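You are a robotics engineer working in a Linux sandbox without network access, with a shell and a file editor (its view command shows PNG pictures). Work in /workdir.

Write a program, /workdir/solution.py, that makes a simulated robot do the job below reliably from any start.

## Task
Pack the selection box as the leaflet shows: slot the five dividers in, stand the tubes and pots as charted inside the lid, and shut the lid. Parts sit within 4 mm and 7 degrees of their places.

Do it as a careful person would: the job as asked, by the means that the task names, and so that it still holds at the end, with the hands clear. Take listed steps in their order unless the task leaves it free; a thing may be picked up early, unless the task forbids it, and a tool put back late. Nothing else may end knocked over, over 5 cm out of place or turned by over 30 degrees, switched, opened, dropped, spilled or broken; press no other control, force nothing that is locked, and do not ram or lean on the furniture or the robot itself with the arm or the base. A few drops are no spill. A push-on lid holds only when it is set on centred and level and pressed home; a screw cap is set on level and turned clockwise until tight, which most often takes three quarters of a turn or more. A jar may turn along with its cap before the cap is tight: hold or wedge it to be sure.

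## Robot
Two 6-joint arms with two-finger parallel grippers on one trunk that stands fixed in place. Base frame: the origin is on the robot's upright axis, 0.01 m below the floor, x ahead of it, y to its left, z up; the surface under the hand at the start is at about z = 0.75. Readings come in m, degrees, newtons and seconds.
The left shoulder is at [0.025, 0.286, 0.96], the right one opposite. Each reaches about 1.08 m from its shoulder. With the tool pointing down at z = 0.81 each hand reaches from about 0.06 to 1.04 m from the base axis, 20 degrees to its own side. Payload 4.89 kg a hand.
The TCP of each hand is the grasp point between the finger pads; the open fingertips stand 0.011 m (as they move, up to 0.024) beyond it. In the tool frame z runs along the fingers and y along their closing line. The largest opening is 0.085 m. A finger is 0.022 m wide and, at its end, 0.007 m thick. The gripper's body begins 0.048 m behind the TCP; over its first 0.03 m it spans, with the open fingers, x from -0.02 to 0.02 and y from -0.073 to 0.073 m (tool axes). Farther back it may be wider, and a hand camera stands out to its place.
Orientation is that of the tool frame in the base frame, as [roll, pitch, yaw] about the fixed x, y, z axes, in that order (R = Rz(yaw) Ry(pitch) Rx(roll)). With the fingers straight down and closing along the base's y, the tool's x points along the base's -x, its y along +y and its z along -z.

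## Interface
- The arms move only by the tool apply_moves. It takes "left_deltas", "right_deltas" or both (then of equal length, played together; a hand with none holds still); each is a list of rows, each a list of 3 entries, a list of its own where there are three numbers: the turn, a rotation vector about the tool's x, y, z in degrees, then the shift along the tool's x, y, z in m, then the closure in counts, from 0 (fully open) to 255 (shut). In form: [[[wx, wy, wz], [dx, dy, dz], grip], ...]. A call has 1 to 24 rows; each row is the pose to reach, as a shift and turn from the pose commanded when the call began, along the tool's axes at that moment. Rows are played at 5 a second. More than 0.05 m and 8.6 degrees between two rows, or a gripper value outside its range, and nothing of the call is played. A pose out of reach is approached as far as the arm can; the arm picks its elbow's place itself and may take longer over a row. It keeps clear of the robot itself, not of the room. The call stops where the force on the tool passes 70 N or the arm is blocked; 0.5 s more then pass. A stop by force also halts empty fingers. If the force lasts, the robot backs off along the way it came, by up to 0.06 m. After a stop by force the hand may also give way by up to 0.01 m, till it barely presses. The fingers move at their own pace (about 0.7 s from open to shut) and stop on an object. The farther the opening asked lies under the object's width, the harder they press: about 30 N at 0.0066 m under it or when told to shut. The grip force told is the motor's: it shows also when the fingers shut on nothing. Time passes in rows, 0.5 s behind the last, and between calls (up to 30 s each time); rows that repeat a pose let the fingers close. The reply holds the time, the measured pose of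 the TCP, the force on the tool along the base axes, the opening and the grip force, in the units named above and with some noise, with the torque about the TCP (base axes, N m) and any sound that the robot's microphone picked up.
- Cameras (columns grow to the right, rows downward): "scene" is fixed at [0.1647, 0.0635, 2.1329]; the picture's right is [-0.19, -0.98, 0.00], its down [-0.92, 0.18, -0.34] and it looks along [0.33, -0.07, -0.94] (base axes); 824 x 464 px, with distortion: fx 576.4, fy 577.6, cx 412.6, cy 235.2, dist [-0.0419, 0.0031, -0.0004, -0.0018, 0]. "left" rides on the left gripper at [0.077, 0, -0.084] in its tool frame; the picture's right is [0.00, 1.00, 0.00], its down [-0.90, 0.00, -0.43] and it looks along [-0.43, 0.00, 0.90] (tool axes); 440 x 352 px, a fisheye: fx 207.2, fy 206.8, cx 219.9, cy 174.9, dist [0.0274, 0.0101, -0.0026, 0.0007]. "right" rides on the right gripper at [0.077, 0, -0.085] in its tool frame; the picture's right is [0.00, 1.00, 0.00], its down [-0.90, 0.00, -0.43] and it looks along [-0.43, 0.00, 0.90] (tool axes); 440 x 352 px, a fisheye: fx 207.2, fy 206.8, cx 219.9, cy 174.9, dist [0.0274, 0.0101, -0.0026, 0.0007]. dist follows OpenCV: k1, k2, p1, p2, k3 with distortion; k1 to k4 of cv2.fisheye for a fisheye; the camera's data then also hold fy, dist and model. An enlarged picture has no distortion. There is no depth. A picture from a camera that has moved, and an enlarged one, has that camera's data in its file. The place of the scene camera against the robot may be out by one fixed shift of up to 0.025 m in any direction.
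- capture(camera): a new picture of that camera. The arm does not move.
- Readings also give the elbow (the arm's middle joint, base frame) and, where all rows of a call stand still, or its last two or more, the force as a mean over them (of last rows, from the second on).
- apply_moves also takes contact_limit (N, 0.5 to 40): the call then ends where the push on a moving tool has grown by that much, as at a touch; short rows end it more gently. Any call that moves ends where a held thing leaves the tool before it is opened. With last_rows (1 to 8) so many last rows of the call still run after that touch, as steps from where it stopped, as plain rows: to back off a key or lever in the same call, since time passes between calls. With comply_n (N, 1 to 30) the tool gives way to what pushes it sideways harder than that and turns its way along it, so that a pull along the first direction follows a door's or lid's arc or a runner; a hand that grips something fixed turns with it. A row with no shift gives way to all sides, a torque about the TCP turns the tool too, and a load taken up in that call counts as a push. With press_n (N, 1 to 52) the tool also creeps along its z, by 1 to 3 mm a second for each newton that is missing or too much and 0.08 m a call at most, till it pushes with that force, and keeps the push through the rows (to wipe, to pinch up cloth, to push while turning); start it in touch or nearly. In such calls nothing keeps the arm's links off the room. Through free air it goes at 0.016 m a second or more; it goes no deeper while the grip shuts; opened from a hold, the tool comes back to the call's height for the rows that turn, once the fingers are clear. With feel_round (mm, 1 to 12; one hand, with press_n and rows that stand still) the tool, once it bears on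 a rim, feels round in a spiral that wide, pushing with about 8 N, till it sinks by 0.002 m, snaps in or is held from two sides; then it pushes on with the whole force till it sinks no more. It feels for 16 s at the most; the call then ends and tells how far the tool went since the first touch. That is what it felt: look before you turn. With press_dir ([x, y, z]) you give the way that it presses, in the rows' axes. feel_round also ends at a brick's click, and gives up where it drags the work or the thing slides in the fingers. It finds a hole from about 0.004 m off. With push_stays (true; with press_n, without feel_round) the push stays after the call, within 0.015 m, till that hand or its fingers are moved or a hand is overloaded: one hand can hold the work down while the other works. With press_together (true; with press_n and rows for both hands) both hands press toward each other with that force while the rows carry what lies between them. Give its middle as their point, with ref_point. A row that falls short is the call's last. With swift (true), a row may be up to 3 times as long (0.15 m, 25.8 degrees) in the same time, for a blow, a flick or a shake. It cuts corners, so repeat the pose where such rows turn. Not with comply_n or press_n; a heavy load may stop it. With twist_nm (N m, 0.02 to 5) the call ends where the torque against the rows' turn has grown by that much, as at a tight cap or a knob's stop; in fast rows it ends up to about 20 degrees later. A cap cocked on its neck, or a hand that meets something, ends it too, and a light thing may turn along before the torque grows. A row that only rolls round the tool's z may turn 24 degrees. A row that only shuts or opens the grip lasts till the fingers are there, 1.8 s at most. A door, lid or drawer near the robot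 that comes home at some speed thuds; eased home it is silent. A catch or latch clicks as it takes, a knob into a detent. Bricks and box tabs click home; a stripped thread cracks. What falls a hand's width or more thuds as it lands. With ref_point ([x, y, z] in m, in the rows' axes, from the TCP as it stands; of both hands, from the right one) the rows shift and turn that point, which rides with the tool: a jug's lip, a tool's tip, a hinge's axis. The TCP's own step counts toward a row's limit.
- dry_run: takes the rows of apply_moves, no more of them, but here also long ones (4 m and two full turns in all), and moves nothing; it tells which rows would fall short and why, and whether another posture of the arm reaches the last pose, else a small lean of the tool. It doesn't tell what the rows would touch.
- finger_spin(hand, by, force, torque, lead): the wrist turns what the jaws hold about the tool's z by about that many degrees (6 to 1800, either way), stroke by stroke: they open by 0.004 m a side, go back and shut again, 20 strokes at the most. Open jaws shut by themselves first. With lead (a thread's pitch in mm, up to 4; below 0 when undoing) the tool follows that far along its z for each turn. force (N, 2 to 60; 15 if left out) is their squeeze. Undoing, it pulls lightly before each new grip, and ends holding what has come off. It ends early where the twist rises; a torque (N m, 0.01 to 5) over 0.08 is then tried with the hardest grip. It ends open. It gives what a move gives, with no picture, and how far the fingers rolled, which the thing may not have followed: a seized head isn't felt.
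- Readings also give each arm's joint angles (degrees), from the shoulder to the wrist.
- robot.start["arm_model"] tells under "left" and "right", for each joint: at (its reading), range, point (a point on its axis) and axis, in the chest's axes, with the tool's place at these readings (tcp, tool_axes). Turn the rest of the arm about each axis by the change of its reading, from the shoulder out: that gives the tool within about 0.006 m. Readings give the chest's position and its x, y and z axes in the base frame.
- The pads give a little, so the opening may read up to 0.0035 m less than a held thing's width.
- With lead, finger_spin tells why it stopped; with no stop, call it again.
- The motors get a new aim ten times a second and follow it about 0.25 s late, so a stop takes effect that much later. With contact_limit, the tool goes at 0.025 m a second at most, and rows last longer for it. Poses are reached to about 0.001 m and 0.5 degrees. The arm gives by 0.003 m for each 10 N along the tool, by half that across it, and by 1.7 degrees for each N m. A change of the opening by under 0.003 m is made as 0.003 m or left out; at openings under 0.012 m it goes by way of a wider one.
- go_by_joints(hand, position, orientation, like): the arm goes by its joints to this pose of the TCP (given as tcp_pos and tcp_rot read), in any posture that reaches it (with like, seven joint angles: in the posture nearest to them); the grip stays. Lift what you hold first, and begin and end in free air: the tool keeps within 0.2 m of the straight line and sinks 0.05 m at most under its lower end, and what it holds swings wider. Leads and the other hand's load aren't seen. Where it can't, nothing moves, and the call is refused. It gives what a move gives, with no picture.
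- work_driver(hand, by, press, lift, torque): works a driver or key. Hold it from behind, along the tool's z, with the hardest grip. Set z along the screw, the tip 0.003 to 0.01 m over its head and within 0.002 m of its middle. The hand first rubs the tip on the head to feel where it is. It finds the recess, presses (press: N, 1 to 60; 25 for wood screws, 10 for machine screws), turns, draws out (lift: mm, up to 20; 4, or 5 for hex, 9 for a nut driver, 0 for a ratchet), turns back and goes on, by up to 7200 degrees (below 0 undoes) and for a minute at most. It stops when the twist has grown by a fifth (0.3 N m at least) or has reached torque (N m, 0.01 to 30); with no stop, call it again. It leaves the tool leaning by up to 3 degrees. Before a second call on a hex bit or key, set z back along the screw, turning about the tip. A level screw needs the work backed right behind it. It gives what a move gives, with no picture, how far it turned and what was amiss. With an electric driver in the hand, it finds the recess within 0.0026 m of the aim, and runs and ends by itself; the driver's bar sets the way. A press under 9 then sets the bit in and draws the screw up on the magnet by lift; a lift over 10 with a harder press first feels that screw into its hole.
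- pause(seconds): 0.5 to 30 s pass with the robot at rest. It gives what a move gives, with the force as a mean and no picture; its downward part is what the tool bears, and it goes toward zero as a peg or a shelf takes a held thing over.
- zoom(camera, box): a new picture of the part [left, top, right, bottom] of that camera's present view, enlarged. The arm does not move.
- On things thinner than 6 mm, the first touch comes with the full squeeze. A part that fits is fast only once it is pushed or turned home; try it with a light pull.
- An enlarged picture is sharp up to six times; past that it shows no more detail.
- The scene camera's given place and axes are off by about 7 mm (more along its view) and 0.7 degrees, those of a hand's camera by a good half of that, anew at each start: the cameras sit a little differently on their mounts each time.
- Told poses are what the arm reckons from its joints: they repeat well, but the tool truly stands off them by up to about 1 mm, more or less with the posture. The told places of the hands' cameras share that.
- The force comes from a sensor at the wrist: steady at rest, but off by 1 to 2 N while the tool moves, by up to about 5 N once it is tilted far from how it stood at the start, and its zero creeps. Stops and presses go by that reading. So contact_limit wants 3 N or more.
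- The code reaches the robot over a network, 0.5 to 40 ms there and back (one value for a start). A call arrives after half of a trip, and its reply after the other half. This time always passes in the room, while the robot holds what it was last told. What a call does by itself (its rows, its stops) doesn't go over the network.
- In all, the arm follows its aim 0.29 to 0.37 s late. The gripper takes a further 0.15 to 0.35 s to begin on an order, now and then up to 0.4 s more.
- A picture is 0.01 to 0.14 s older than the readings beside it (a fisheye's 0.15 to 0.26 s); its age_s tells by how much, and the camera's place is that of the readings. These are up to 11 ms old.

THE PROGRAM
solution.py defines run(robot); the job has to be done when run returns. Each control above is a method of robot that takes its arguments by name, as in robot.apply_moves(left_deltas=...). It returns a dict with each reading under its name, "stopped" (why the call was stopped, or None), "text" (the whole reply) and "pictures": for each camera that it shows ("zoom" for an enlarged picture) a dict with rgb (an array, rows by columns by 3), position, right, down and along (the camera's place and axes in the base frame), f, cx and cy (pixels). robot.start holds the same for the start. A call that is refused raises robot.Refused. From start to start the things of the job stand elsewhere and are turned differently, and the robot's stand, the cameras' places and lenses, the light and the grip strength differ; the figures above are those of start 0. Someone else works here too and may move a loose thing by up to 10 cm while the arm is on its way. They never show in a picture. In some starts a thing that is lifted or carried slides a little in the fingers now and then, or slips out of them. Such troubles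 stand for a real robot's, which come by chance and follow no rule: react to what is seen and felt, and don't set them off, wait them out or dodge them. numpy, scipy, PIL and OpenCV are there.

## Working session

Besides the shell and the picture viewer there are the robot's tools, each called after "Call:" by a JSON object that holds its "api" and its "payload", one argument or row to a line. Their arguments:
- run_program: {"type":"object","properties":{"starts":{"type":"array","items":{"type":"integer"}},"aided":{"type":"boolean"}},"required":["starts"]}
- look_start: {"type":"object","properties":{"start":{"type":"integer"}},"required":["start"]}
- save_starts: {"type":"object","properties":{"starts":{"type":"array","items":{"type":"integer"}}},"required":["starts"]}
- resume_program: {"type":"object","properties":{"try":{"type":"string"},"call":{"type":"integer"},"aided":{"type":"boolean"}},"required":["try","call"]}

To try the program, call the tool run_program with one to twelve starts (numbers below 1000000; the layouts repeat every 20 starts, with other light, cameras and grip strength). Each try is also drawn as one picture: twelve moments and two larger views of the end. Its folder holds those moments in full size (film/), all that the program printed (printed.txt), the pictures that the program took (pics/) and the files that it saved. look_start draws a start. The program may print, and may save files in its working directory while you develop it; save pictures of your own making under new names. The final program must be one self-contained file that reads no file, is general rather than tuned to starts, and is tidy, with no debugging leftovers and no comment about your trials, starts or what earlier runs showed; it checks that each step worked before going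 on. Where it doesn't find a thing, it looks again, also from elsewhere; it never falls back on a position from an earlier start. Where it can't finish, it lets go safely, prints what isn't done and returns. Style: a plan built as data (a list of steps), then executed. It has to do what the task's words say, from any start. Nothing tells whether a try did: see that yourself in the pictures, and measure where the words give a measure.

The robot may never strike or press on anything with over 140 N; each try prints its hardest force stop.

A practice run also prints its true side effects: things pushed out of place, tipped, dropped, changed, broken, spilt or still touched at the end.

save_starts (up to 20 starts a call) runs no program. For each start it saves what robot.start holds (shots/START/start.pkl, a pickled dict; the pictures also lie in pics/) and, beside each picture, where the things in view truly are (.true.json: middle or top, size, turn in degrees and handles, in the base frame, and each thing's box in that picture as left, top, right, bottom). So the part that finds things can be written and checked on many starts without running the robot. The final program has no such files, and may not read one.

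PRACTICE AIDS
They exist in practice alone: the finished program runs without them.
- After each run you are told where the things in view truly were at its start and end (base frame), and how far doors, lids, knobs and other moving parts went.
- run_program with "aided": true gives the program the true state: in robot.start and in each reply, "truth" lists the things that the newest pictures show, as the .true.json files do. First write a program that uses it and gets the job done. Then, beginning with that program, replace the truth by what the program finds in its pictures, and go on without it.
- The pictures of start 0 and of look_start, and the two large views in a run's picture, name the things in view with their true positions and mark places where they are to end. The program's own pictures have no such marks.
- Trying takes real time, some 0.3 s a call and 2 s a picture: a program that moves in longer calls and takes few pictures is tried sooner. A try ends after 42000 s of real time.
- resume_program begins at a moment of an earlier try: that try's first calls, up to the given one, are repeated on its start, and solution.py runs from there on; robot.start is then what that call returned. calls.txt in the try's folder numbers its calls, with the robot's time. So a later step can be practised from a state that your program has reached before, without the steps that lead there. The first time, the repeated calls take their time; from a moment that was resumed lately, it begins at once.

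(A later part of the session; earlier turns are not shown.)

```bash
cd /workdir && cat src/70_pack.py
```

```text
# ---------------------------------------------------------------- choosing grips

# Ways up from a part: how far the hand first goes aside, how far its rise then slants, and
# whether it backs away from the lid as it rises.
STRAIGHT = ((0, 0, False),)
UPRIGHT = STRAIGHT + ((0, 0, True),)
SLANTING = UPRIGHT + ((0, 20, False), (0, -20, False))
FROM_UNDER_THE_LID = tuple((aside, 0, False) for aside in (-0.07, -0.045, -0.025, 0.025, 0.045, 0.07))
BOX_GIVE = 0.04     # how far the light box may be eased aside by its lid where there is no other way


@dataclass
class Stand:
    """How a hand comes down on a part, or on the part's place."""
    tool: np.ndarray       # the tool's pose in the frame of the part or place
    aside: np.ndarray      # from there to where the hand begins to rise
    lift: np.ndarray       # from there to where it hovers
    cost: float
    opening: float = 0.0
    heading: float = 0.0

    def low(self, pose):
        return pose @ self.tool

    def knee(self, pose):
        return shift(*self.aside) @ self.low(pose)

    def high(self, pose):
        return shift(*self.lift) @ self.knee(pose)


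class Planner(Survey):
    """Chooses the arm, the grip and the way for each carry."""

    def lean(self, pose):
        """How far the way up from a pose goes aside for each metre: the open lid overhangs its back."""
        x, y, _ = apply(inverse(self.box), pose[:3, 3])
        return 0.45 * self.box[:3, 1] * (abs(x) < BOX_X + 0.08 and BOX_Y < y < 0.2)

    def stands(self, arm, part, pose, grasp, openings, ways=STRAIGHT):
        """The clear ways to have the hand, with this grasp, on the part if it were at the pose."""
        options, lean = [], self.lean(pose)
        outward = self.box[:3, 1] * (1 if lean.any() else -1)
        for yaw, (aside, slant, backs) in itertools.product(part.yaws, ways):
            tool = turn("z", yaw) @ grasp.tool
            _, closing, along = (pose @ tool)[:3, :3].T
            across = unit(np.cross(closing, UP))
            rise = np.cross(across, closing)
            off_the_lid = aside * across @ outward >= 0.7 * abs(aside) and (lean.any() or not backs)
            if slope(-along) < 66 and rise[2] > 0.55 and off_the_lid and not part.barred(pose, tool):
                knee = aside * across + (0.1 * abs(aside) + 0.012 * backs) * rise
                lift = 0.05 * (rise + math.tan(math.radians(slant)) * across + backs * lean)
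                cost = (abs(slant) + slope(-along)) / 30 + 3 * abs(closing[2]) + 30 * norm(knee)
                options.append(Stand(tool, knee, lift, cost))
        if not options:
            return []
        paths = np.array([[shift(*grasp.graze * unit(o.lift) + a * o.aside + b * o.lift) @ o.low(pose)
                           for a, b in ((0, 0), (1, 0), (1, 0.33), (1, 0.67), (1, 1))] for o in options])
        spans, headings, _ = arm.posture(paths.reshape(-1, 4, 4))
        spans, headings = spans.reshape(-1, 5).max(1), headings[::5]
        reached = np.flatnonzero(np.isfinite(spans))
        if not len(reached):
            return []
        paths, found = paths[reached], []
        beyond = [shift(*rise * (UP + lean)) @ paths[:, -1:] for rise in (0.04, 0.08)]
        onward = np.concatenate([paths, *beyond], 1)
        load = moved_balls(inverse(grasp.tool), part.balls)
        fixed, tall = self.solids(part, "lid"), self.solids(part, "lid", "table", "box", "holder", *self.dividers)
        lid, first = [self.lid_solid(self.lid_angle)], int(ways is FROM_UNDER_THE_LID)
        brush = np.maximum(0.005 - self.link_gaps(arm, paths[:, 0], lid), 0)
        rest_clear = ((least_gaps(paths, load, tall).min(1) > -0.003)
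                      & (least_gaps(onward[:, first:], load, lid).min(1) > 0.002) & (brush < BOX_GIVE))
        for rank, opening in enumerate(openings):
            hand = arm.body(opening)
            to_lid = least_gaps(onward, hand, lid)
            push = np.maximum(0.004 - to_lid[:, 0], 0)
            if first and lean.any():
                to_lid[:, 0] = np.where(push < BOX_GIVE, 0.05, 0)
            least = self.clearance(arm, paths.reshape(-1, 4, 4), hand, fixed).reshape(-1, 5).min(1)
            room = np.minimum(least_gaps(paths, hand, tall).min(1), to_lid.min(1) - 0.002)
            clear = (np.minimum(least, room) > 0.0015) & rest_clear
            costs = (rank + 0.02 / np.clip(room, 0.001, 0.025) + 500 * (push + brush)
                     + 100 * np.maximum(spans[reached] - 0.8, 0))
            found += [replace(options[k], cost=options[k].cost + cost, opening=opening, heading=headings[k])
                      for k, cost in zip(reached[clear], costs[clear])]
        return found

    def ways_down(self, arm, part, grasp, poses):
        """The (stand, pose) pairs with which a part so held can be set down at one of the poses."""
        return [(stand, pose) for pose in poses for stand in self.stands(arm, part, pose, grasp, [grasp.release])]

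    def best_way_down(self, arm, poses):
        heading = arm.posture([arm.aim])[1][0]
        return min(self.ways_down(arm, arm.load, arm.grasp, poses), default=None,
                   key=lambda way: carry_cost(heading, way[0]))

    def free_spots(self, part, near):
        """Some bare spots between the things on the bench, within reach of both arms if may be."""
        border = cv2.convexHull(np.float32(self.landmarks[:, :2]))
        spots = np.array([spot for spot in bench_grid(self.table, 0.02).reshape(-1, 3)
                          if cv2.pointPolygonTest(border, spot[:2].tolist(), False) >= 0])
        room = np.min([solid.gap(spots + z * UP) for solid in self.solids("table", part) for z in (0.01, 0.1)], 0)
        reach = np.max([norm((spots - arm.shoulder)[:, :2]) for arm in self.arms], 0)
        costs = 2 * norm((spots - near)[:, :2]) + 10 * np.maximum(reach - 0.85, 0) - 40 * np.minimum(room, 0.1)
        for _ in range(3):
            best = spots[costs.argmin()]
            costs[norm(spots - best) < 0.07] = np.inf
            yield best

    def rests(self, part, near):
        """Lists of poses at which the part may be left on the bench, the better kind first."""
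        spots, solids = list(self.free_spots(part, near)), self.solids("table", part)
        for attitudes in part.attitudes():
            poses = np.array([shift(*spot) @ attitude for spot in spots for attitude in attitudes])
            yield poses[least_gaps(poses, part.balls, solids) > 0.015]

    def final_grasps(self, arm, part):
        """The grasps with which the arm can put the part in its place, at the cost of doing so."""
        found = []
        for grasp in part.grasps():
            costs = [stand.cost for stand, _ in self.ways_down(arm, part, grasp, [self.box @ part.place])]
            found += [replace(grasp, tool=turn("z", yaw) @ grasp.tool, cost=grasp.cost + min(costs))
                      for yaw in part.yaws if costs]
        return sorted(found, key=lambda grasp: grasp.cost)

    def second_grasps(self, giver, grasp, finals):
        """Those of the grasps 'finals' that the other hand can take beside the giver's."""
        first = [Cluster(moved_balls(grasp.tool @ shift(z=-back), giver.body(grasp.release))) for back in (0, 0.02)]
        for final in finals:
            way = [final.tool @ shift(z=-back) for back in (0, 0.02, 0.05)]
            if (least_gaps(way, self.other(giver).body(final.openings[0]), first).min() > 0.007
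                    and grasp.tool[:3, 2] @ final.tool[:3, 2] < 0.6):
                yield final

    def meeting(self, giver, final):
        """The best pose in the air for the giver's part to be taken over at, or None."""
        taker, tools = self.other(giver), (giver.grasp.tool, final.tool)
        apart = unit(tools[0][:3, 2] - tools[1][:3, 2])
        third = unit(np.cross(apart, tools[0][:3, 2] + tools[1][:3, 2] + 0.01 * tools[0][:3, 1]))
        level = frame(np.array([giver.side * third, -giver.side * apart, np.cross(apart, third)]))
        choices = list(itertools.product(self.free_spots(giver.load, np.array([0.55, 0, 0])), (0.08, 0.12, 0.17, 0.24),
                                         (0, 25, -25, 50, -50), (0, -25, 25, -50), (0, 20, -20)))
        poses = np.array([shift(*spot + z * UP) @ turn("z", yaw) @ turn("y", pitch) @ turn("x", roll) @ level
                          for spot, z, yaw, pitch, roll in choices])
        costs = np.array([15 * z + (abs(yaw) + abs(pitch) + abs(roll)) / 50 for _, z, yaw, pitch, roll in choices])
        links = []
        for arm, tool, body in zip((giver, taker), tools, (giver.body(), taker.body(0.03))):
            for back in (0.06, 0):
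                at = poses @ tool @ shift(z=-back)
                spans, _, centres = arm.posture(at)
                costs[(self.clearance(arm, at, body, self.solids()) < 0.025) | (spans > 0.8)] = np.inf
            links.append(centres)
        costs[norm(links[0][:, :, None] - links[1][:, None]).min((1, 2)) < 0.16] = np.inf
        return poses[costs.argmin()] if np.isfinite(costs.min()) else None

    def best_pick(self, part, grasps, ways, onward):
        """The best (arm, grasp, stand) to take the part with, given what it costs to go on."""
        best = (np.inf, None)
        for grasp, arm in itertools.product(grasps, self.arms):
            base, coming = grasp.cost + distance(arm.aim, part.pose), grasp.before_shutting()
            tilt = min(slope(-(part.pose @ turn("z", yaw) @ coming.tool)[:3, 2]) for yaw in part.yaws)
            if base + 1.6 + tilt / 30 < best[0]:
                picks = self.stands(arm, part, part.pose, coming, grasp.openings, ways)
                if picks and base + 0.8 + min(pick.cost for pick in picks) < best[0]:
                    for pick, cost in zip(picks, onward(arm, grasp, picks)):
                        if base + pick.cost + cost < best[0]:
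                            best = (base + pick.cost + cost, (arm, grasp, pick))
        return best[1]

    def plan_pick(self, part):
        """A pick by which the part can go straight in, else to the other hand, else to a bare spot; or None."""
        def down_at(poses):
            def costs(arm, grasp, picks):
                puts = [stand for stand, _ in self.ways_down(arm, part, grasp, poses)]
                return [min((carry_cost(pick.heading, put) for put in puts), default=np.inf) for pick in picks]
            return costs

        def handed_over(finals):
            def costs(arm, grasp, picks):
                final = next(self.second_grasps(arm, grasp, finals[arm]), None)
                return [final.cost + abs(pick.heading) / 200 if final else np.inf for pick in picks]
            return costs

        def schemes(ways):
            """The grasps to choose from and what it costs to go on with them, the simplest first."""
            grasps = part.grasps() + part.odd_grasps()
            if slope(part.pose[:3, 2]) < 25:
                yield part.grasps(), down_at([self.box @ part.place])
            if isinstance(part, Divider):
                yield grasps, handed_over({arm: self.final_grasps(self.other(arm), part) for arm in self.arms})
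            for rests in self.rests(part, part.pose[:3, 3]):
                yield grasps, down_at(rests)

        for ways in (SLANTING if isinstance(part, Sweet) else UPRIGHT, FROM_UNDER_THE_LID):
            for grasps, onward in schemes(ways):
                plan = self.best_pick(part, grasps, ways, onward)
                if plan:
                    return plan
        return None

    def plan_push(self, part):
        """The (arm, pose of its shut fingers beside the part, shift) that pushes the part toward most room."""
        points, others = apply(part.pose, part.balls[:, :3]), self.solids(part, "table")
        middle = points.mean(0)
        heights = np.unique(np.maximum((middle[2] - 0.004, points[:, 2].max() - 0.006), self.table + 0.001))

        def crowding(axes):
            moved = points + np.array([[0.02 * axes[:3, 0]], [0.04 * axes[:3, 0]]])
            return np.exp(-np.min([solid.gap(moved) for solid in others], 0) / 0.01).mean()

        for axes in sorted((turn("z", yaw_of(part.pose) + yaw) for yaw in range(0, 360, 30)), key=crowding):
            back = ((points - middle) @ axes[:3, 0]).min() - 0.02
            behind = shift(*middle[:2]) @ axes @ shift(back)
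            for tilt, z, aside, heading, arm in itertools.product((0, 25, -25, 45), heights, (0, 0.005, -0.005),
                                                                  (90, -90, 0, 180), self.arms):
                low, way = behind @ shift(y=aside) @ turn("z", heading) @ pinch(0, z, tilt, 0.0), 0.05 * axes[:3, 0]
                path = [shift(*k * way + rise * UP) @ low for k in (0, 0.5, 1) for rise in (0, 0.05)]
                if self.clearance(arm, path, arm.body(0.0), others).min() > 0.002:
                    return arm, low, way
        raise Trouble(f"no hand can get at the {part.name}")


def carry_cost(heading, put):
    return put.cost + abs(put.heading - heading) / 60 + abs(put.heading) / 300


# ---------------------------------------------------------------- packing

class Packer(Planner):
    """Carries the parts to their places and shuts the lid."""

    def approach(self, arm, part, stand):
        """Brings the hand over a loose part; returns whether it and its neighbours are as thought."""
        before = {other: other.pose for other in self.parts}
        outline = apply(part.pose, part.balls[:, :3])
        eye = (stand.high(part.pose) @ arm.camera)[:3, 3]
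        hidden = self.lid_solid(self.lid_angle).hides(eye, outline).mean() > 0.15 or norm(stand.aside) > 0
        arm.opening = stand.opening
        if hidden or slope(unit(eye - part.pose[:3, 3])) > 60:
            view = self.look_at(surround(outline, 0.01), (0.2, 0.28, 0.36), self.screens(part), [arm])[1]
        else:
            self.go(arm, stand.high(part.pose))
            view = arm.picture(surround(outline, 0.05 if isinstance(part, Sweet) else 0.02))
        if part not in self.scan(view) and not self.refit(view, part):
            middle = outline.mean(0)
            glimpsed = (norm(self.silhouette(view, part).patches(middle[2], 1.5e-4) - middle) < 0.03).any()
            hard_to_see = isinstance(part, Divider) or self.over_box(middle) or part.pose[2, 2] < -0.5
            if not (part.fallen and (glimpsed or hard_to_see)):
                part.lose(part.pose)
                if glimpsed:
                    self.locate(part, middle)
                return False
        for other, pose in before.items():
            if other.pose is not None and (pose is None or distance(pose, other.pose) > 0.006):
                return False
        self.come_near(arm, stand.high(part.pose))
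        return True

    def push(self, part):
        """Pushes a fallen part that no hand can grip a little way with the fingertips."""
        arm, low, way = self.plan_push(part)
        dbg('PUSH', part.name, arm.name, way)
        arm.opening = 0.0
< truncated lines 266-345 >
...s = self.second_grasps(giver, giver.grasp, self.final_grasps(taker, part))
        meetings = ((final, self.meeting(giver, final)) for final in itertools.islice(finals, 6))
        final, pose = next((one for one in meetings if one[1] is not None), (None, None))
        if final is None:
            return False
        dbg('HANDOVER', giver.name, pose[:3, 3], final.tool[:3, 3])
        self.go(giver, pose @ giver.grasp.tool)
        taker.opening = final.openings[0]
        way = self.way_to(taker, pose @ final.tool @ shift(z=-0.06))
        if not way:
            return False
        taker.move(*way)
        view = taker.picture(surround(apply(pose, part.balls[:, :3]), 0.025))
        view.screen = np.vstack([view.screen, moved_balls(giver.pose, giver.body(giver.width))])
        self.check_hold(giver, [view])
        grip = giver.load_pose @ final.tool
        if taker.feel(grip, 5, 0.005) or not taker.seize(part, final):
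            taker.grip(final.openings[0])
            taker.move(grip @ shift(z=-0.06), stride=0.015)
            raise Trouble(f"the {part.name} could not be handed over")
        giver.let_go()
        giver.move(giver.aim @ shift(z=-0.06), stride=0.015)
        return True

    def lower(self, arm, low, limits=(6,)):
        """Lowers the load till it bears, harder while it is far up; returns how far over 'low' it is."""
        if not arm.feel(shift(z=0.04) @ low, 6):
            arm.settle()
        for limit in limits:
            arm.feel(shift(z=-0.003) @ low, limit)
            dbg('seat', (arm.pose[:3, 3] - low[:3, 3]) * 1e3, arm.width)
            if arm.pose[2, 3] - low[2, 3] < 0.017:
                break
        return arm.pose[2, 3] - low[2, 3]

    def leave(self, arm, stand, pose):
        part = arm.load
        arm.let_go()
        part.pose = pose
        if part.fallen:     # it may topple or roll
            part.lose(pose)
        arm.move(shift(*stand.lift) @ arm.aim, stride=0.015)

    def put_aside(self, arm):
        """Sets the load down on a bare spot of the bench."""
        ways = (self.best_way_down(arm, rests) for rests in self.rests(arm.load, arm.load_pose[:3, 3]))
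        stand, pose = next(filter(None, ways), (None, None))
        if stand is None:
            raise Trouble(f"there is no room to set the {arm.load.name} down")
        dbg('ASIDE', arm.load.name, pose[:3, 3], slope(pose[:3, 2]), slope(-stand.low(pose)[:3, 2]))
        self.go(arm, stand.high(pose))
        pose = stand.low(pose) @ inverse(arm.grasp.tool)
        self.check_hold(arm)
        if self.lower(arm, pose @ arm.grasp.tool) > 0.012:
            arm.move(shift(z=0.05) @ arm.aim, stride=0.015)
            self.scan(self.look_at(surround([pose[:3, 3]], 0.06), (0.3, 0.38))[1])
            raise Trouble("something stands on the spot that seemed bare")
        self.leave(arm, stand, pose)

    def put_in(self, arm, stand):
        """Lowers the load into its place in the box and lets go of it."""
        part = arm.load
        self.go(arm, stand.high(self.box @ part.place))
        place = stand.low(part.place) @ inverse(arm.grasp.tool)
        self.track_box(arm.picture(apply(self.box, BOX_SHAPE.corners)))
        self.come_near(arm, stand.high(self.box @ part.place))
        self.check_hold(arm)
        divider = isinstance(part, Divider)
        for offset in (0, 0.002, -0.002) if divider else (0,):
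            low = self.box @ place @ shift(offset) @ arm.grasp.tool
            if self.lower(arm, low, (6, 10, 14) if divider else (6,)) < (0.02 if divider else 0.009):
                break
            arm.move(shift(z=0.05) @ low, stride=0.015)
        else:
            self.find_box()
            raise Trouble(f"the {part.name} does not go down into its place")
        self.leave(arm, stand, self.box @ part.place)
        self.verify([part], arm.picture(apply(self.box, BOX_SHAPE.corners)), 0.004 if divider else 0.0027)
        if divider and part.packed:
            self.come_near(arm, stand.high(self.box @ part.place))
            home = self.press_home(arm, part)
            view = arm.picture(apply(self.box, BOX_SHAPE.corners))
            self.track_box(view)
            if not (home and self.in_slot(view, part)):
                part.lose(part.pose)
        dbg('PLACED', part.name, true_off(part, self.box @ part.place), part.packed)

    def press_home(self, arm, divider):
        """Presses lightly on a divider's middle; returns whether its top is as low as it should be.

        One finger of the open hand does it: shut pads may catch the card's edge between them.
        """
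        start = arm.aim
        _, closing, along = start[:3, :3].T
        aside = math.copysign(arm.width / 2 + 0.0035, -closing @ self.box[:3, 1])
        top = apply(self.box @ divider.place, (0, 0, divider.height + 0.011 * norm(along[:2])))
        low = frame(start[:3, :3], top) @ shift(0, aside, -fingertip(arm.width))
        lid = [self.lid_solid(self.lid_angle)]
        if self.clearance(arm, [low, shift(z=0.025) @ low], arm.body(), lid).min() < 0.002:
            low = shift(z=low[2, 3] - start[2, 3]) @ start @ shift(y=aside)
        arm.move(shift(z=0.025) @ low, stride=0.015)
        arm.feel(shift(z=-0.002) @ low, 8)
        height = arm.pose[2, 3] - low[2, 3]
        dbg('pressed', height * 1e3, arm.width)
        arm.move(shift(z=0.025) @ low, start, stride=0.015)
        return height < 0.003

    def in_slot(self, view, divider):
        """Whether the divider's pale top edge shows where it belongs, as far as the view can tell."""
        place = self.box @ divider.place
        top = lattice(np.linspace(0.004 - divider.half, divider.half - 0.004, 40), [0], [divider.height])
        top = top[view.sees(apply(place, top), self.screens("box", *self.dividers))]
        lines = [apply(place @ shift(y=y), top) for y in np.linspace(-0.002, 0.002, 5)]
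        dbg('in_slot', len(top), len(top) and is_pale(view.colours(lines)).mean(1).max())
        return len(top) < 5 or is_pale(view.colours(lines)).mean(1).max() > 0.5

    def verify(self, parts, view, tolerance):
        """Decides from a view of the box which of the parts are in their places."""
        for part in parts:
            part.pose, part.packed = self.box @ part.place, True
        self.track_box(view)
        for part in parts:
            if self.refit(view, part, 0.005):
                part.packed = distance(part.pose, self.box @ part.place) < tolerance
            else:
                part.lose(part.pose)

    def pack(self, part):
        """Brings the part to its place, by way of the other hand or the bench where it has to."""
        for _ in range(6):
            if part.packed:
                return
            arm = self.holding(part) or self.take(part)
            way = self.best_way_down(arm, [self.box @ part.place])
            if way:
                self.put_in(arm, way[0])
            elif not (isinstance(part, Divider) and self.hand_over(arm)):
                self.put_aside(arm)
        if not part.packed:
            raise Trouble(f"the {part.name} does not come to stand in its place")

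    def slot_divider(self, half, place):
        """Puts a divider of that half length in the place: the one in hand or in the way, else one that stands."""
        if not any(one.packed and one.place is place for one in self.dividers):
            loose = [one for one in self.dividers if one.half == half and not one.packed]
            for one in loose:
                if one.pose is None:
                    self.find([one], one.last_seen, 0.06)
            divider = min(loose, key=lambda one: (not self.holding(one),
                                                  not self.over_box((one.pose @ one.middle)[:3, 3]), one.fallen))
            divider.place = place
            self.pack(divider)

    def fill_cell(self, row, column):
        sweet = self.sweets[self.chart[row, column]]
        sweet.place = shift(column * PITCH, row * PITCH / 2, BOX_FLOOR)
        self.pack(sweet)

    def inspect(self):
        """Looks over the packed box and puts right any part that is out of its place."""
        for part in self.parts:
            self.pack(part)
        _, view = self.look_at(self.box_points(), (0.26, 0.32), self.screens("box", *self.parts))
        self.verify(self.sweets.values(), view, 0.0027)
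        dbg('INSPECT', [None if s.pose is None else round(distance(s.pose, self.box @ s.place) * 1e3, 1) for s in self.sweets.values()])
        for divider in [one for one in self.dividers if not self.in_slot(view, one)]:
            divider.lose(divider.pose)
            self.pack(divider)
        for sweet in self.sweets.values():
            if not sweet.packed:
                cap = apply(self.box @ sweet.place, circle(sweet.radius, sweet.height))
                arm, _ = self.look_at(cap, (0.22, 0.28))
                self.verify([sweet], arm.picture(apply(self.box, BOX_SHAPE.corners)), 0.003)
                self.pack(sweet)

    def lid_way(self, arm, x, hand):
        """Poses of the shut fingers, turned like the hand, that follow the lid's back as it shuts."""
        body, way = arm.body(0.0), []
        for opened in np.linspace(self.lid_angle + 12, 0, 13):
            tips = apply(self.lid(opened), lattice([x], [-0.076], LID_DEPTH + np.arange(0, 0.05, 0.001)))
            poses = np.array([frame(hand[:3, :3], tip) for tip in tips]) @ shift(z=-fingertip(0.0))
            free = self.clearance(arm, poses, body, [self.lid_solid(opened)]) > -0.0005
            if not free.any():
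                return None
            way.append(poses[free.argmax()])
        way = [shift(z=0.05) @ way[0]] + way + [shift(z=0.06) @ way[-1]]
        room = self.clearance(arm, way, body, self.solids("lid", "box", *self.parts)).min()
        spans, headings, _ = arm.posture(way)
        return way if room > 0.012 and spans.max() < MAX_SPAN - 0.004 and np.ptp(headings) < 90 else None

    def shut_lid(self):
        """Pushes the lid over from behind and presses it till its catch holds it."""
        def awkwardness(choice):
            arm, x, heading, tilt = choice
            return (abs(tilt) / 10 + 20 * abs(x) + (heading % 180 != 90) + distance(arm.aim, self.box)
                    + abs(wrap(yaw_of(self.box) + heading)) / 300)
        if any(part.pose is None or self.holding(part) or distance(part.pose, self.box @ part.place) > 0.008
               for part in self.parts):
            raise Trouble("not everything is in the box")
        choices = list(itertools.product(self.arms, (0, -0.05, 0.05), range(0, 360, 45), (0, 15, -15, 30, -30, 40)))
        for force in (8, 20, 40):
            self.look_for_box(self.box)
            ways = ((arm, self.lid_way(arm, x, self.box @ pointing(heading, tilt)))
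                    for arm, x, heading, tilt in sorted(choices, key=awkwardness))
            arm, way = next((one for one in ways if one[1]), (None, None))
            if arm is None:
                raise Trouble("no hand can get behind the lid")
            rows = [row for a, b in zip(way, way[1:-1]) for row in arm.leg(a, b, 0.01)]
            arm.opening = 0.0
            self.go(arm, way[0])
            arm.settle()
            arm.play(rows + [shift(z=-0.0005 * force) @ rows[-1]], contact_limit=force)
            dbg('lid end', (arm.pose[:3, 3] - rows[-1][:3, 3]) * 1e3)
            arm.move(shift(z=0.06) @ arm.aim)
            if self.lid_is_shut():
                self.lid_angle = 0.0
                return
        raise Trouble("the lid does not stay shut")

    def lid_is_shut(self):
        """Whether the lid's walls are seen to sit on the box at the front."""
        wall = lattice(np.linspace(-0.11, 0.11, 23), [-BOX_Y], [BOX_TOP + 0.004])
        ends = lattice((-BOX_X, BOX_X), np.linspace(-0.04, -0.01, 10), [BOX_TOP + 0.004])
        points, shut = apply(self.box, np.vstack([wall, ends])), [self.lid_solid(0.0)]
        _, view = self.look_at(points, (0.26, 0.32), shut, slant=45)
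        seen = points[view.sees(points, shut)]
        dbg('lid shut?', len(seen), len(seen) and is_mint(view.colours(seen + 0.006 * UP)).mean())
        return len(seen) > 0 and is_mint(view.colours(seen + 0.006 * UP)).mean() > 0.6

    def unload(self):
        for arm in self.arms:
            if arm.load:
                self.put_aside(arm)

    def clear_hands(self):
        """Parks both arms; a load that found no better spot is first set down where it is."""
        for arm in self.arms:
            if arm.load:
                start = arm.aim
                arm.feel(shift(z=self.table - start[2, 3]) @ start, 4, 0.005)
                arm.let_go()
                arm.move(start, stride=0.015)
        for arm in self.arms:
            self.park(arm)


# ---------------------------------------------------------------- the plan

@dataclass
class Step:
    name: str
    action: Callable
    arguments: tuple = ()
    attempts: int = 10
    vital: bool = True      # whether the later steps depend on it


def make_plan(packer):
    plan = [Step("find the leaflet", packer.find_leaflet),
            Step("find the box", packer.find_box),
            Step("calibrate the right camera", packer.calibrate, (packer.arms[1],)),
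            Step("calibrate the left camera", packer.calibrate, (packer.arms[0],)),
            Step("find the dividers", packer.find_holder),
            Step("read the chart in the lid", packer.read_chart),
            Step("find the tubes and pots", packer.find_sweets),
            Step("slot in the long divider", packer.slot_divider, (LONG_HALF, shift(z=BOX_FLOOR)))]
    plan += [Step(f"slot in short divider {k + 1}", packer.slot_divider,
                  (SHORT_HALF, shift((k - 1.5) * PITCH, 0, BOX_FLOOR) @ turn("z", 90))) for k in range(4)]
    plan += [Step(f"fill cell {column + 3} of the {name} row", packer.fill_cell, (row, column))
             for row, name in ((1, "back"), (-1, "front")) for column in range(-2, 3)]
    return plan + [Step("check the packing", packer.inspect, attempts=2, vital=False),
                   Step("shut the lid", packer.shut_lid, attempts=2)]


def attempt(step, refusal):
    """Carries a step out, again if it goes wrong; returns whether it worked."""
    for _ in range(step.attempts):
        try:
            step.action(*step.arguments)
            return True
        except (Trouble, refusal) as trouble:
            print(f"{step.name}: {trouble}")
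            dbg('FAIL', step.name, trouble)
    return False


def run(robot):
    packer = Packer(robot)
    plan, undone = make_plan(packer), []
    for step in plan:
        if any(failed.vital for failed in undone) or not attempt(step, robot.Refused):
            undone.append(step)
    for step in (Step("set down what is held", packer.unload), Step("clear the hands", packer.clear_hands)):
        attempt(step, robot.Refused)
    print("Not done: " + "; ".join(step.name for step in undone) if undone else "The box is packed and shut.")
```

```bash
cd /workdir && sed -n 262,348p src/70_pack.py
```

```text
        """Pushes a fallen part that no hand can grip a little way with the fingertips."""
        arm, low, way = self.plan_push(part)
        dbg('PUSH', part.name, arm.name, way)
        arm.opening = 0.0
        self.go(arm, shift(z=0.05) @ low)
        arm.settle()
        if arm.feel(low, 4, 0.002):
            arm.move(shift(z=0.001) @ arm.aim, stride=0.003)
        arm.feel(shift(*way) @ arm.aim, 4)
        arm.move(shift(z=0.05) @ arm.aim, stride=0.015)
        part.lose(shift(*way) @ part.pose)
        self.find_box()

    def take(self, part):
        """Finds the part, picks it up and returns the arm that holds it."""
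        for _ in range(4):
            if part.pose is None:
                self.find([part], part.last_seen, 0.06)
            if self.lean(part.pose).any():
                self.find_box()
            self.claim(surround(apply(part.pose, part.balls[:, :3]), 0.008))
            plan = self.plan_pick(part)
            if plan is None and part.blocked:
                part.blocked = ()
                plan = self.plan_pick(part)
            if plan is None:
                self.push(part)
                continue
            arm, grasp, stand = plan
            dbg('PLAN', part.name, arm.name, stand.cost, 'tilt', slope(-stand.low(part.pose)[:3, 2]), 'w', grasp.width, grasp.tool[0, 3], stand.heading, stand.opening, stand.aside)
            if self.approach(arm, part, stand):
                break
            dbg('MOVED', part.name)
        else:
            raise Trouble(f"the {part.name} could not be got hold of")
        low, knee, high = stand.low(part.pose), stand.knee(part.pose), stand.high(part.pose)
        way = (knee, low) if norm(stand.aside) else (low,)
        for goal in way:
            if arm.feel(goal, 5 if grasp.graze else 8, 0.002 if grasp.graze else 0.005):
                break
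        arrived = distance(arm.pose, low) < grasp.graze + 0.003
        if not arrived:
            part.blocked += ((part.pose, low),)
        held = arrived and arm.seize(part, grasp)
        dbg('gripped', distance(arm.pose, low) > 0.003, distance(arm.pose, low), arm.width, arm.reading[arm.name + '_finger_force'])
        if held:
            self.correct_hold(arm, low @ inverse(grasp.tool))
        else:
            arm.grip(stand.opening)
            part.lose(part.pose)
        arm.move(*way[:-1], high, stride=0.015)
        if norm(stand.aside[:2]) > 0.02:
            self.find_box()
        if not held:
            raise Trouble(f"the fingers missed the {part.name}")
        return arm

    def correct_hold(self, arm, pose):
        """Takes it that the held part is at the pose, as far as it can be between the pads."""
        pads = arm.pose @ shift(z=0.015)
        change = inverse(pads) @ pose @ inverse(arm.load_pose) @ pads
        pitch = math.degrees(math.atan2(change[0, 2], change[2, 2]))
        slide = pads @ shift(change[0, 3], 0, change[2, 3]) @ turn("y", pitch) @ inverse(pads)
        arm.grasp.tool = inverse(slide @ arm.load_pose) @ arm.pose

    def check_hold(self, arm, other_views=()):
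        """Sees how the part sits in the fingers, for it may have slid."""
        part = arm.load
        view = arm.picture(surround(apply(arm.load_pose, part.balls[:, :3]), 0.015), of_load=True)
        edge_on = arm.grasp.width < 2 * CARD and not other_views
        freedom = (0.003, 0.0005, 0.0005, 0.3, 0, 0.3) if edge_on else (0.002, 0.0005, 0.004, 0.3, 4, 0.3)
        fits = [fit_outline([view, *other_views], part.shapes, shift(z=-slid) @ arm.load_pose, freedom, 0.005,
                            about=arm.pose @ shift(z=0.015)) for slid in ((0,) if edge_on else (0, 0.004))]
        fit = max(fits, key=lambda one: one.count)
        dbg('in_hand', part.name, apply(inverse(arm.load_pose), fit.pose[:3, 3]) * 1e3, angle(arm.load_pose, fit.pose), fit.share, fit.count, 'was', true_off(part, arm.load_pose), 'TRUE', true_off(part, fit.pose))
        if fit.share > 0.5 and edge_on:     # just as seen: the camera errs alike on it and on the box
            arm.grasp.tool = inverse(fit.pose) @ arm.pose
        elif fit.share > 0.4:
            self.correct_hold(arm, fit.pose)

    def hand_over(self, giver):
        """Passes a divider to the other hand, held ready to go in; returns whether that can be done."""
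        part, taker = giver.load, self.other(giver)
        finals = self.second_grasps(giver, giver.grasp, self.final_grasps(taker, part))
        meetings = ((final, self.meeting(giver, final)) for final in itertools.islice(finals, 6))
        final, pose = next((one for one in meetings if one[1] is not None), (None, None))
        if final is None:
```

```bash
cd /workdir && cat src/60_survey.py
```

```text
# ---------------------------------------------------------------- finding things

class Survey(Bench):
    """Finds the things and keeps track of them."""

    def __init__(self, robot):
        super().__init__(robot)
        self.chart = {}
        self.overviews = [View(p, white_gains(p["rgb"])) for p in robot.start["pictures"].values()]

    def overview(self, arm, x, y):
        self.go(arm, shift(x, y, self.table + 0.36) @ pointing(0))
        return arm.picture()

    def search(self, name, pattern, yaws, least):
        """The rough pose of a fixture: from the last overviews, or else from new ones."""
        stands = [(arm, x, y * arm.side) for x, y in ((0.55, 0.1), (0.7, 0.3)) for arm in self.arms]
        while True:
            if self.overviews:
                pose, score = spot(self.overviews, pattern, self.table, yaws)
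                dbg('search', name, pose[:2, 3], yaw_of(pose), score)
                if score > least:
                    return pose
            if not stands:
                raise Trouble(f"the {name} is not to be seen")
            self.overviews = [self.overview(*stands.pop(0))]

    def fit_box(self, views, reach, height_error=0.0, mount_freedom=(0,) * 6, contents=()):
        freedom = (reach / 2, reach / 2, height_error, 0, 0, 200 * reach)
        fit = fit_outline(views, [BOX_SHAPE, *contents], self.box, freedom, reach,
                          self.screens("box", *self.dividers), mount_freedom=mount_freedom)
        dbg('fit_box', apply(inverse(self.box), fit.pose[:3, 3]) * 1e3, wrap(yaw_of(fit.pose) - yaw_of(self.box)), fit.share, fit.count)
        return fit

    def measure_lid(self, view):
        """Updates how far the lid stands open, if the view shows it: a touch may have swung it."""
        fit = fit_outline([view], [LID_SHAPE], self.lid(self.lid_angle), (0, 0, 0, 5, 0, 0), 0.025)
        swing = inverse(self.box) @ fit.pose
        dbg('lid', math.degrees(math.atan2(swing[1, 2], swing[2, 2])), fit.share, fit.count)
        if fit.share > 0.4 and fit.count > 20:
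            self.lid_angle = math.degrees(math.atan2(swing[1, 2], swing[2, 2]))

    def whiten(self, arm, view):
        """Balances the hand's camera on the grey bench around the box."""
        around = apply(self.box, lattice(np.linspace(-0.16, 0.16, 33), np.linspace(-0.09, 0.09, 19), [0]))
        shade = Solid(self.box, (-0.135, -0.065, -0.01), (0.135, 0.09, BOX_TOP))
        around = around[view.sees(around, [self.lid_solid(self.lid_angle), shade])]
        if len(around) > 20:
            arm.gains = arm.gains * view.whiten(around)

    def box_points(self):
        return apply(self.box, lattice(np.linspace(-BOX_X, BOX_X, 5), (-BOX_Y, 0, BOX_Y - 0.006), [BOX_TOP]))

    def find_leaflet(self):
        yaws = range(-44, 45, 2)
        rough = self.search("leaflet", LEAFLET_PATTERN, yaws[::2], 0.45)
        points = apply(rough @ turn("y", LEAFLET_LEAN), lattice([0], np.linspace(-0.27, 0.27, 7), (-0.03, 0.1, 0.22)))
        _, view = self.look_at(points, (0.42, 0.5, 0.58), slant=30)
        pose, score = spot([view], LEAFLET_PATTERN, self.table, yaws)
        dbg('leaflet', pose[:2, 3], yaw_of(pose), score)
        if score < 0.45:
            self.overviews = []
            raise Trouble("the leaflet is not where it seemed to be")
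        self.leaflet = pose

    def find_box(self):
        """Finds the box near its last place, or else wherever it is."""
        if self.box is None or not self.look_for_box(self.box):
            if not self.look_for_box(self.search("box", BOX_PATTERN, range(0, 360, 4), 0.35)):
                raise Trouble("the box is not where it seemed to be")

    def look_for_box(self, guess):
        """Measures the box's place if it is within some centimetres of the guess; returns whether it is."""
        last, fits = self.box, []
        self.set_box(guess)
        arm, view = self.look_at(surround(self.box_points(), 0.015), (0.33, 0.4), self.screens("box", *self.parts))
        self.whiten(arm, view)
        for along in (0, -0.04, 0.04):
            self.set_box(guess @ shift(along))
            self.set_box(self.fit_box([view], 0.03, 0.015 * (last is None)).pose)
            fits.append(self.fit_box([view], 0.008, 0.015 * (last is None)))
        fit = max(fits, key=lambda one: one.share * one.count)
        if fit.share < 0.65:
            self.set_box(last)
            self.overviews = []
            return False
        self.set_box(fit.pose)
        self.table = self.box[2, 3]
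        self.measure_lid(view)
        return True

    def track_box(self, view):
        """Brings the box's place up to date from a close view, with a wider look if it has moved."""
        grid = [Shape(apply(one.place, one.shapes[0].corners), (is_pale,), (0, BOX_TOP))
                for one in self.dividers if all(other.packed for other in self.dividers)]
        for looked in (False, True):
            fit = self.fit_box([view], 0.005, contents=grid)
            if fit.share > (0.42 if grid else 0.7) and distance(fit.pose, self.box) < 0.004:
                self.set_box(fit.pose)
                return
            if not looked:
                dbg('BOX MOVED?')
                self.find_box()

    def calibrate(self, arm):
        """Finds how a hand's camera truly sits, from unlike views of the box."""
        views, used = [], []
        options = [(pose, seen.mean() - slant / 400) for pose, slant, seen
                   in self.viewpoints(arm, self.box_points(), (0.28, 0.36), self.screens("box"))]
        for _ in range(5):
            pose, _ = max(options, key=lambda option: 150 * option[1] + min(
                [angle(option[0], p) + 60 * norm(option[0][:3, 2] - p[:3, 2]) for p in used], default=0))
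            used.append(pose)
        headings = arm.posture(used + [arm.aim])[1]
        order = np.argsort(headings[:-1])
        for k in order if headings[-1] < headings[:-1].mean() else order[::-1]:
            self.go(arm, used[k])
            views.append(arm.picture(surround(apply(self.box, BOX_SHAPE.corners), 0.025)))
            self.whiten(arm, views[-1])
        fit = self.fit_box(views, 0.016, 0.01, (0.004,) * 3 + (0.5,) * 3)
        dbg('mount', fit.remount[:3, 3] * 1e3, Rotation.from_matrix(fit.remount[:3, :3]).as_rotvec(degrees=True), 'box', fit.pose[:3, 3], yaw_of(fit.pose))
        if fit.share < 0.6:
            self.find_box()
            raise Trouble("the views of the box do not agree")
        level = shift(z=self.table - fit.pose[2, 3] if self.other(arm).calibrated else 0.0)
        arm.correct(fit.remount, level)
        self.set_box(level @ fit.pose)
        self.table = self.box[2, 3]
        for view in views:
            view.pose = level @ view.pose
            self.scan(view)

    def read_chart(self):
        """Reads which sweet goes where: rings are tubes and discs are pots."""
        cells = list(itertools.product((1, -1), range(-2, 3)))
        marks = np.array([(0.045 * column, -0.0535 - 0.0208 * row, LID_DEPTH - WALL) for row, column in cells])
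        lid = self.lid(self.lid_angle)
        rim = [Solid(lid, (-BOX_X, y, 0), (BOX_X, y + WALL, LID_DEPTH)) for y in (-2 * BOX_Y, -WALL)]
        rim.append(Solid(lid, (-BOX_X, -2 * BOX_Y, LID_DEPTH), (BOX_X, 0, LID_DEPTH + 0.01)))
        rim += [Solid(lid, (x, -2 * BOX_Y, 0), (x + WALL, 0, LID_DEPTH)) for x in (-BOX_X, BOX_X - WALL)]
        _, view = self.look_at(apply(lid, surround(marks, 0.01)), (0.28, 0.36), screens=rim, slant=50)
        for cell, mark in zip(cells, marks):
            ring, middle = (view.colours(apply(lid, mark + circle(r, 0))) for r in (0.01, 0.002))
            colour = max(IS_COLOUR, key=lambda name: IS_COLOUR[name](ring).mean())
            self.chart[cell] = ("pot" if IS_COLOUR[colour](middle).mean() > 0.5 else "tube", colour)
            dbg('chart', cell, self.chart[cell], IS_COLOUR[colour](ring).mean(), IS_COLOUR[colour](middle).mean())
        if set(self.chart.values()) != set(self.sweets):
            raise Trouble("the chart could not be read")

    def find_holder(self):
        rough = self.search("divider holder", HOLDER_PATTERN, range(0, 90, 5), 0.3)
        points = apply(rough, lattice(*[np.linspace(-0.1, 0.1, 5)] * 2, [0.035]))
        _, view = self.look_at(points, (0.3, 0.38))
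        self.holder = spot([view], HOLDER_PATTERN, self.table, range(0, 90, 3))[0]
        fit = fit_outline([view], [HOLDER_SHAPE], self.holder, (0.01, 0.01, 0, 0, 0, 5), 0.015, self.screens())
        dbg('fit_holder', fit.share, fit.count)
        if fit.share < 0.5:
            self.holder, self.overviews = None, []
            raise Trouble("the divider holder is not where it seemed to be")

        def filled(yaw):
            self.holder = fit.pose @ turn("z", yaw)
            top = lattice(np.linspace(-0.04, 0.04, 30), [0], [DIVIDER_HEIGHT])
            return sum(is_pale(view.colours(apply(seat, top))).mean() for seat in self.seats())
        dbg('filled', [round(filled(y), 2) for y in range(0, 360, 90)])
        self.holder = fit.pose @ turn("z", max(range(0, 360, 90), key=filled))
        for divider, seat in zip(self.dividers, self.seats()):
            divider.pose = seat
        self.scan(view)

    def scan(self, view):
        """Updates the loose sweets from a view; returns those that it shows standing."""
        fits, screens = {}, self.screens(*self.parts)
        for kind, colour, point in cap_candidates(view, self.table + 0.0435):
            sweet = self.sweets[kind, colour]
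            if sweet.packed or sweet.fallen or self.holding(sweet) or not view.sees([point], screens)[0]:
                continue
            fit = fit_outline([view], sweet.shapes, shift(*point[:2], self.ground(point)),
                              (0.004, 0.004, 0, 0, 0, 0), 0.005, screens)
            dbg('  cand', sweet.name, fit.pose[:3, 3], fit.share, fit.count)
            if fit.share > 0.45 and fit.count > (fits[sweet].count if sweet in fits else 45):
                fits[sweet] = fit
        for sweet, fit in fits.items():
            sweet.pose = fit.pose @ turn("z", 0 if sweet.pose is None else yaw_of(sweet.pose))
        return list(fits)

    def refit(self, view, part, reach=0.003):
        """Corrects a part's place on the level from a view; returns whether it showed there."""
        about = shift(*(part.pose @ part.middle)[:3, 3]) @ turn("z", yaw_of(part.pose))
        freedom = np.array([reach, reach, 0, 0, 0, 1.5])
        if slope(part.pose[:3, 2]) < 5:     # a cap shows no turn, and a divider's edge hardly its ends
            freedom[0 if isinstance(part, Divider) else 5] = 0
        fit = fit_outline([view], part.shapes, part.pose, freedom, reach, self.screens(part), about)
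        dbg('refit', part.name, (fit.pose - part.pose)[:2, 3] * 1e3, fit.share, fit.count, 'TRUE', true_off(part, fit.pose))
        shown = fit.share > 0.33 and fit.count > 25
        if shown:
            part.pose = fit.pose
        return shown

    def silhouette(self, view, part):
        match = part.colour_test(view.smooth)
        if isinstance(part, Divider):       # in the box and on the holder nothing else is pale
            inside = Solid(self.box, (0.004 - BOX_X, 0.004 - BOX_Y, 0.004), (BOX_X - 0.004, BOX_Y - 0.004, 0.028))
            for backdrop in (inside, Solid(self.holder, (-0.076, -0.076, 0.003), (0.076, 0.076, 0.005))):
                match |= is_pale(view.smooth) & np.isfinite(backdrop.entry(view.eye, view.rays()))
        unlike = [other for other in self.parts if other.colour_test is not part.colour_test]
        unlike += ["table", "box", "next job"] + ["holder"] * (part.colour_test is not IS_COLOUR["orange"])
        return Silhouette(view, match, self.table, self.solids(part, "next job"), self.solids(part, *unlike))

    def locate(self, part, near):
        """Works out how a part lies near a point from three views, and again if it is at their edge."""
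        size = np.ptp(part.skin[:, :3], axis=0).max()
        for _ in range(2):
            points, views, telling = surround(surround([near], size / 3), 0.015 + size / 4), [], []
            while len(telling) < 3 and len(views) < 3 + len(telling):
                _, view = self.look_at(points, (0.2 + size / 3, 0.34), self.solids("table", "holder"),
                                       slant=40 if views else 0, unlike=views)
                views.append(view)
                self.scan(view)
                if len(self.silhouette(view, part).patches(near[2], 5e-5)):     # else something may hide it
                    telling.append(view)
            pose = self.pose_in(telling if len(telling) > 2 else views, part, near)
            if pose is None or norm((pose @ part.middle)[:2, 3] - near[:2]) < 0.05:
                break
            near = (pose @ part.middle)[:3, 3]
        part.pose = pose

    def pose_in(self, views, part, near):
        """The pose near a point in which the views show the part, or None."""
        silhouettes = [self.silhouette(view, part) for view in views]
        grid = lattice(*[np.arange(-0.08, 0.08, 0.004) + x for x in near[:2]], self.table + np.arange(0, 0.07, 0.004))
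        votes = sum(one.view.at(one.view.project(grid.reshape(-1, 18, 3)), cv2.blur(np.float32(one.mask), (15, 15)))
                    for one in silhouettes).ravel().astype(float) ** 4 + 1e-9
        chance = np.random.default_rng(0)
        guesses = np.array([shift(*middle) @ turn("z", chance.uniform(0, 360))
                            @ turn("y", chance.choice((0, 0, chance.uniform(-70, 70))))
                            @ turn("x", chance.choice((0, 90, 90, 180, chance.uniform(0, 180))))
                            for middle in chance.choice(grid, 2500, p=votes / votes.sum())]) @ inverse(part.middle)
        pose, support = match_silhouettes(silhouettes, part.skin, guesses, self.table + BOX_FLOOR * self.over_box(near))
        dbg('LOCATE', part.name, support * 1e6, slope(pose[:3, 2]), 'TRUE', true_off(part, pose))
        if isinstance(part, Sweet):         # turned about its axis so that its x points up
            pose = pose @ turn("z", math.degrees(math.atan2(pose[2, 1], pose[2, 0])))
            if self.over_box(near):         # half hidden, but with nothing to mistake for it
                return pose if support > 6e-5 else None
        return part.confirm(views, pose, self.screens(part)) if support > 2e-4 else None

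    def try_patches(self, part, views, near, tried):
        """Looks closely at the next two patches of a part's colour: it may lie there, or be half hidden."""
        patches = [patch for view in views for patch in self.silhouette(view, part).patches(self.table + 0.02, 1.5e-4)]
        fresh = (patch for patch in sorted(patches, key=lambda point: norm(point - near))
                 if part.pose is None and all(norm(patch - other) > 0.03 for other in tried))
        for patch in itertools.islice(fresh, 2):
            dbg('patch', part.name, patch[:2])
            tried.append(patch)
            self.locate(part, patch)

    def find(self, parts, near, spread):
        """Looks over the bench, outward from a point, till each of the parts has been seen."""
        places = bench_grid(self.table + 0.03, 0.03, (0.33, 1.15), (-0.6, 0.65)).reshape(-1, 3)
        fixtures = self.screens("box", *self.parts)
        places = places[np.min([solid.gap(places) for solid in fixtures], 0) > 0.01]
        odds, views, tried = np.exp(-norm((places - near)[:, :2]) / spread), [], {part: [] for part in parts}
        close = norm(places[:, None] - places) < 0.16
        lost = any(part.last_seen is not None for part in parts)
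        slant = 35 * lost       # from right above, a tube on its cap or a card on its edge hardly shows
        for look in range(14):
            if all(part.pose is not None for part in parts):
                return
            group = close[(close @ odds).argmax()]
            _, view = self.look_at(places[group], (0.33, 0.42), fixtures, weights=odds[group], slant=slant, over=0.2)
            views.append(view)
            self.scan(view)
            shown = view.sees(surround(places, 0.015), fixtures).reshape(len(places), -1)
            odds[shown.all(1)] *= 0.01
            odds[group] *= 0.5
            for part in parts:
                if part.pose is None and (lost or look > 5):
                    self.try_patches(part, views, near, tried[part])
        missing = [part.name for part in parts if part.pose is None]
        if missing:
            raise Trouble("not to be seen: " + ", ".join(missing))

    def find_sweets(self):
        self.find(list(self.sweets.values()), self.box[:3, 3] + (0, -0.15, 0), 0.15)
        self.landmarks = np.vstack([[part.pose[:3, 3] for part in self.parts], self.box_points()])
        self.claim(surround(self.landmarks, 0.065))
```

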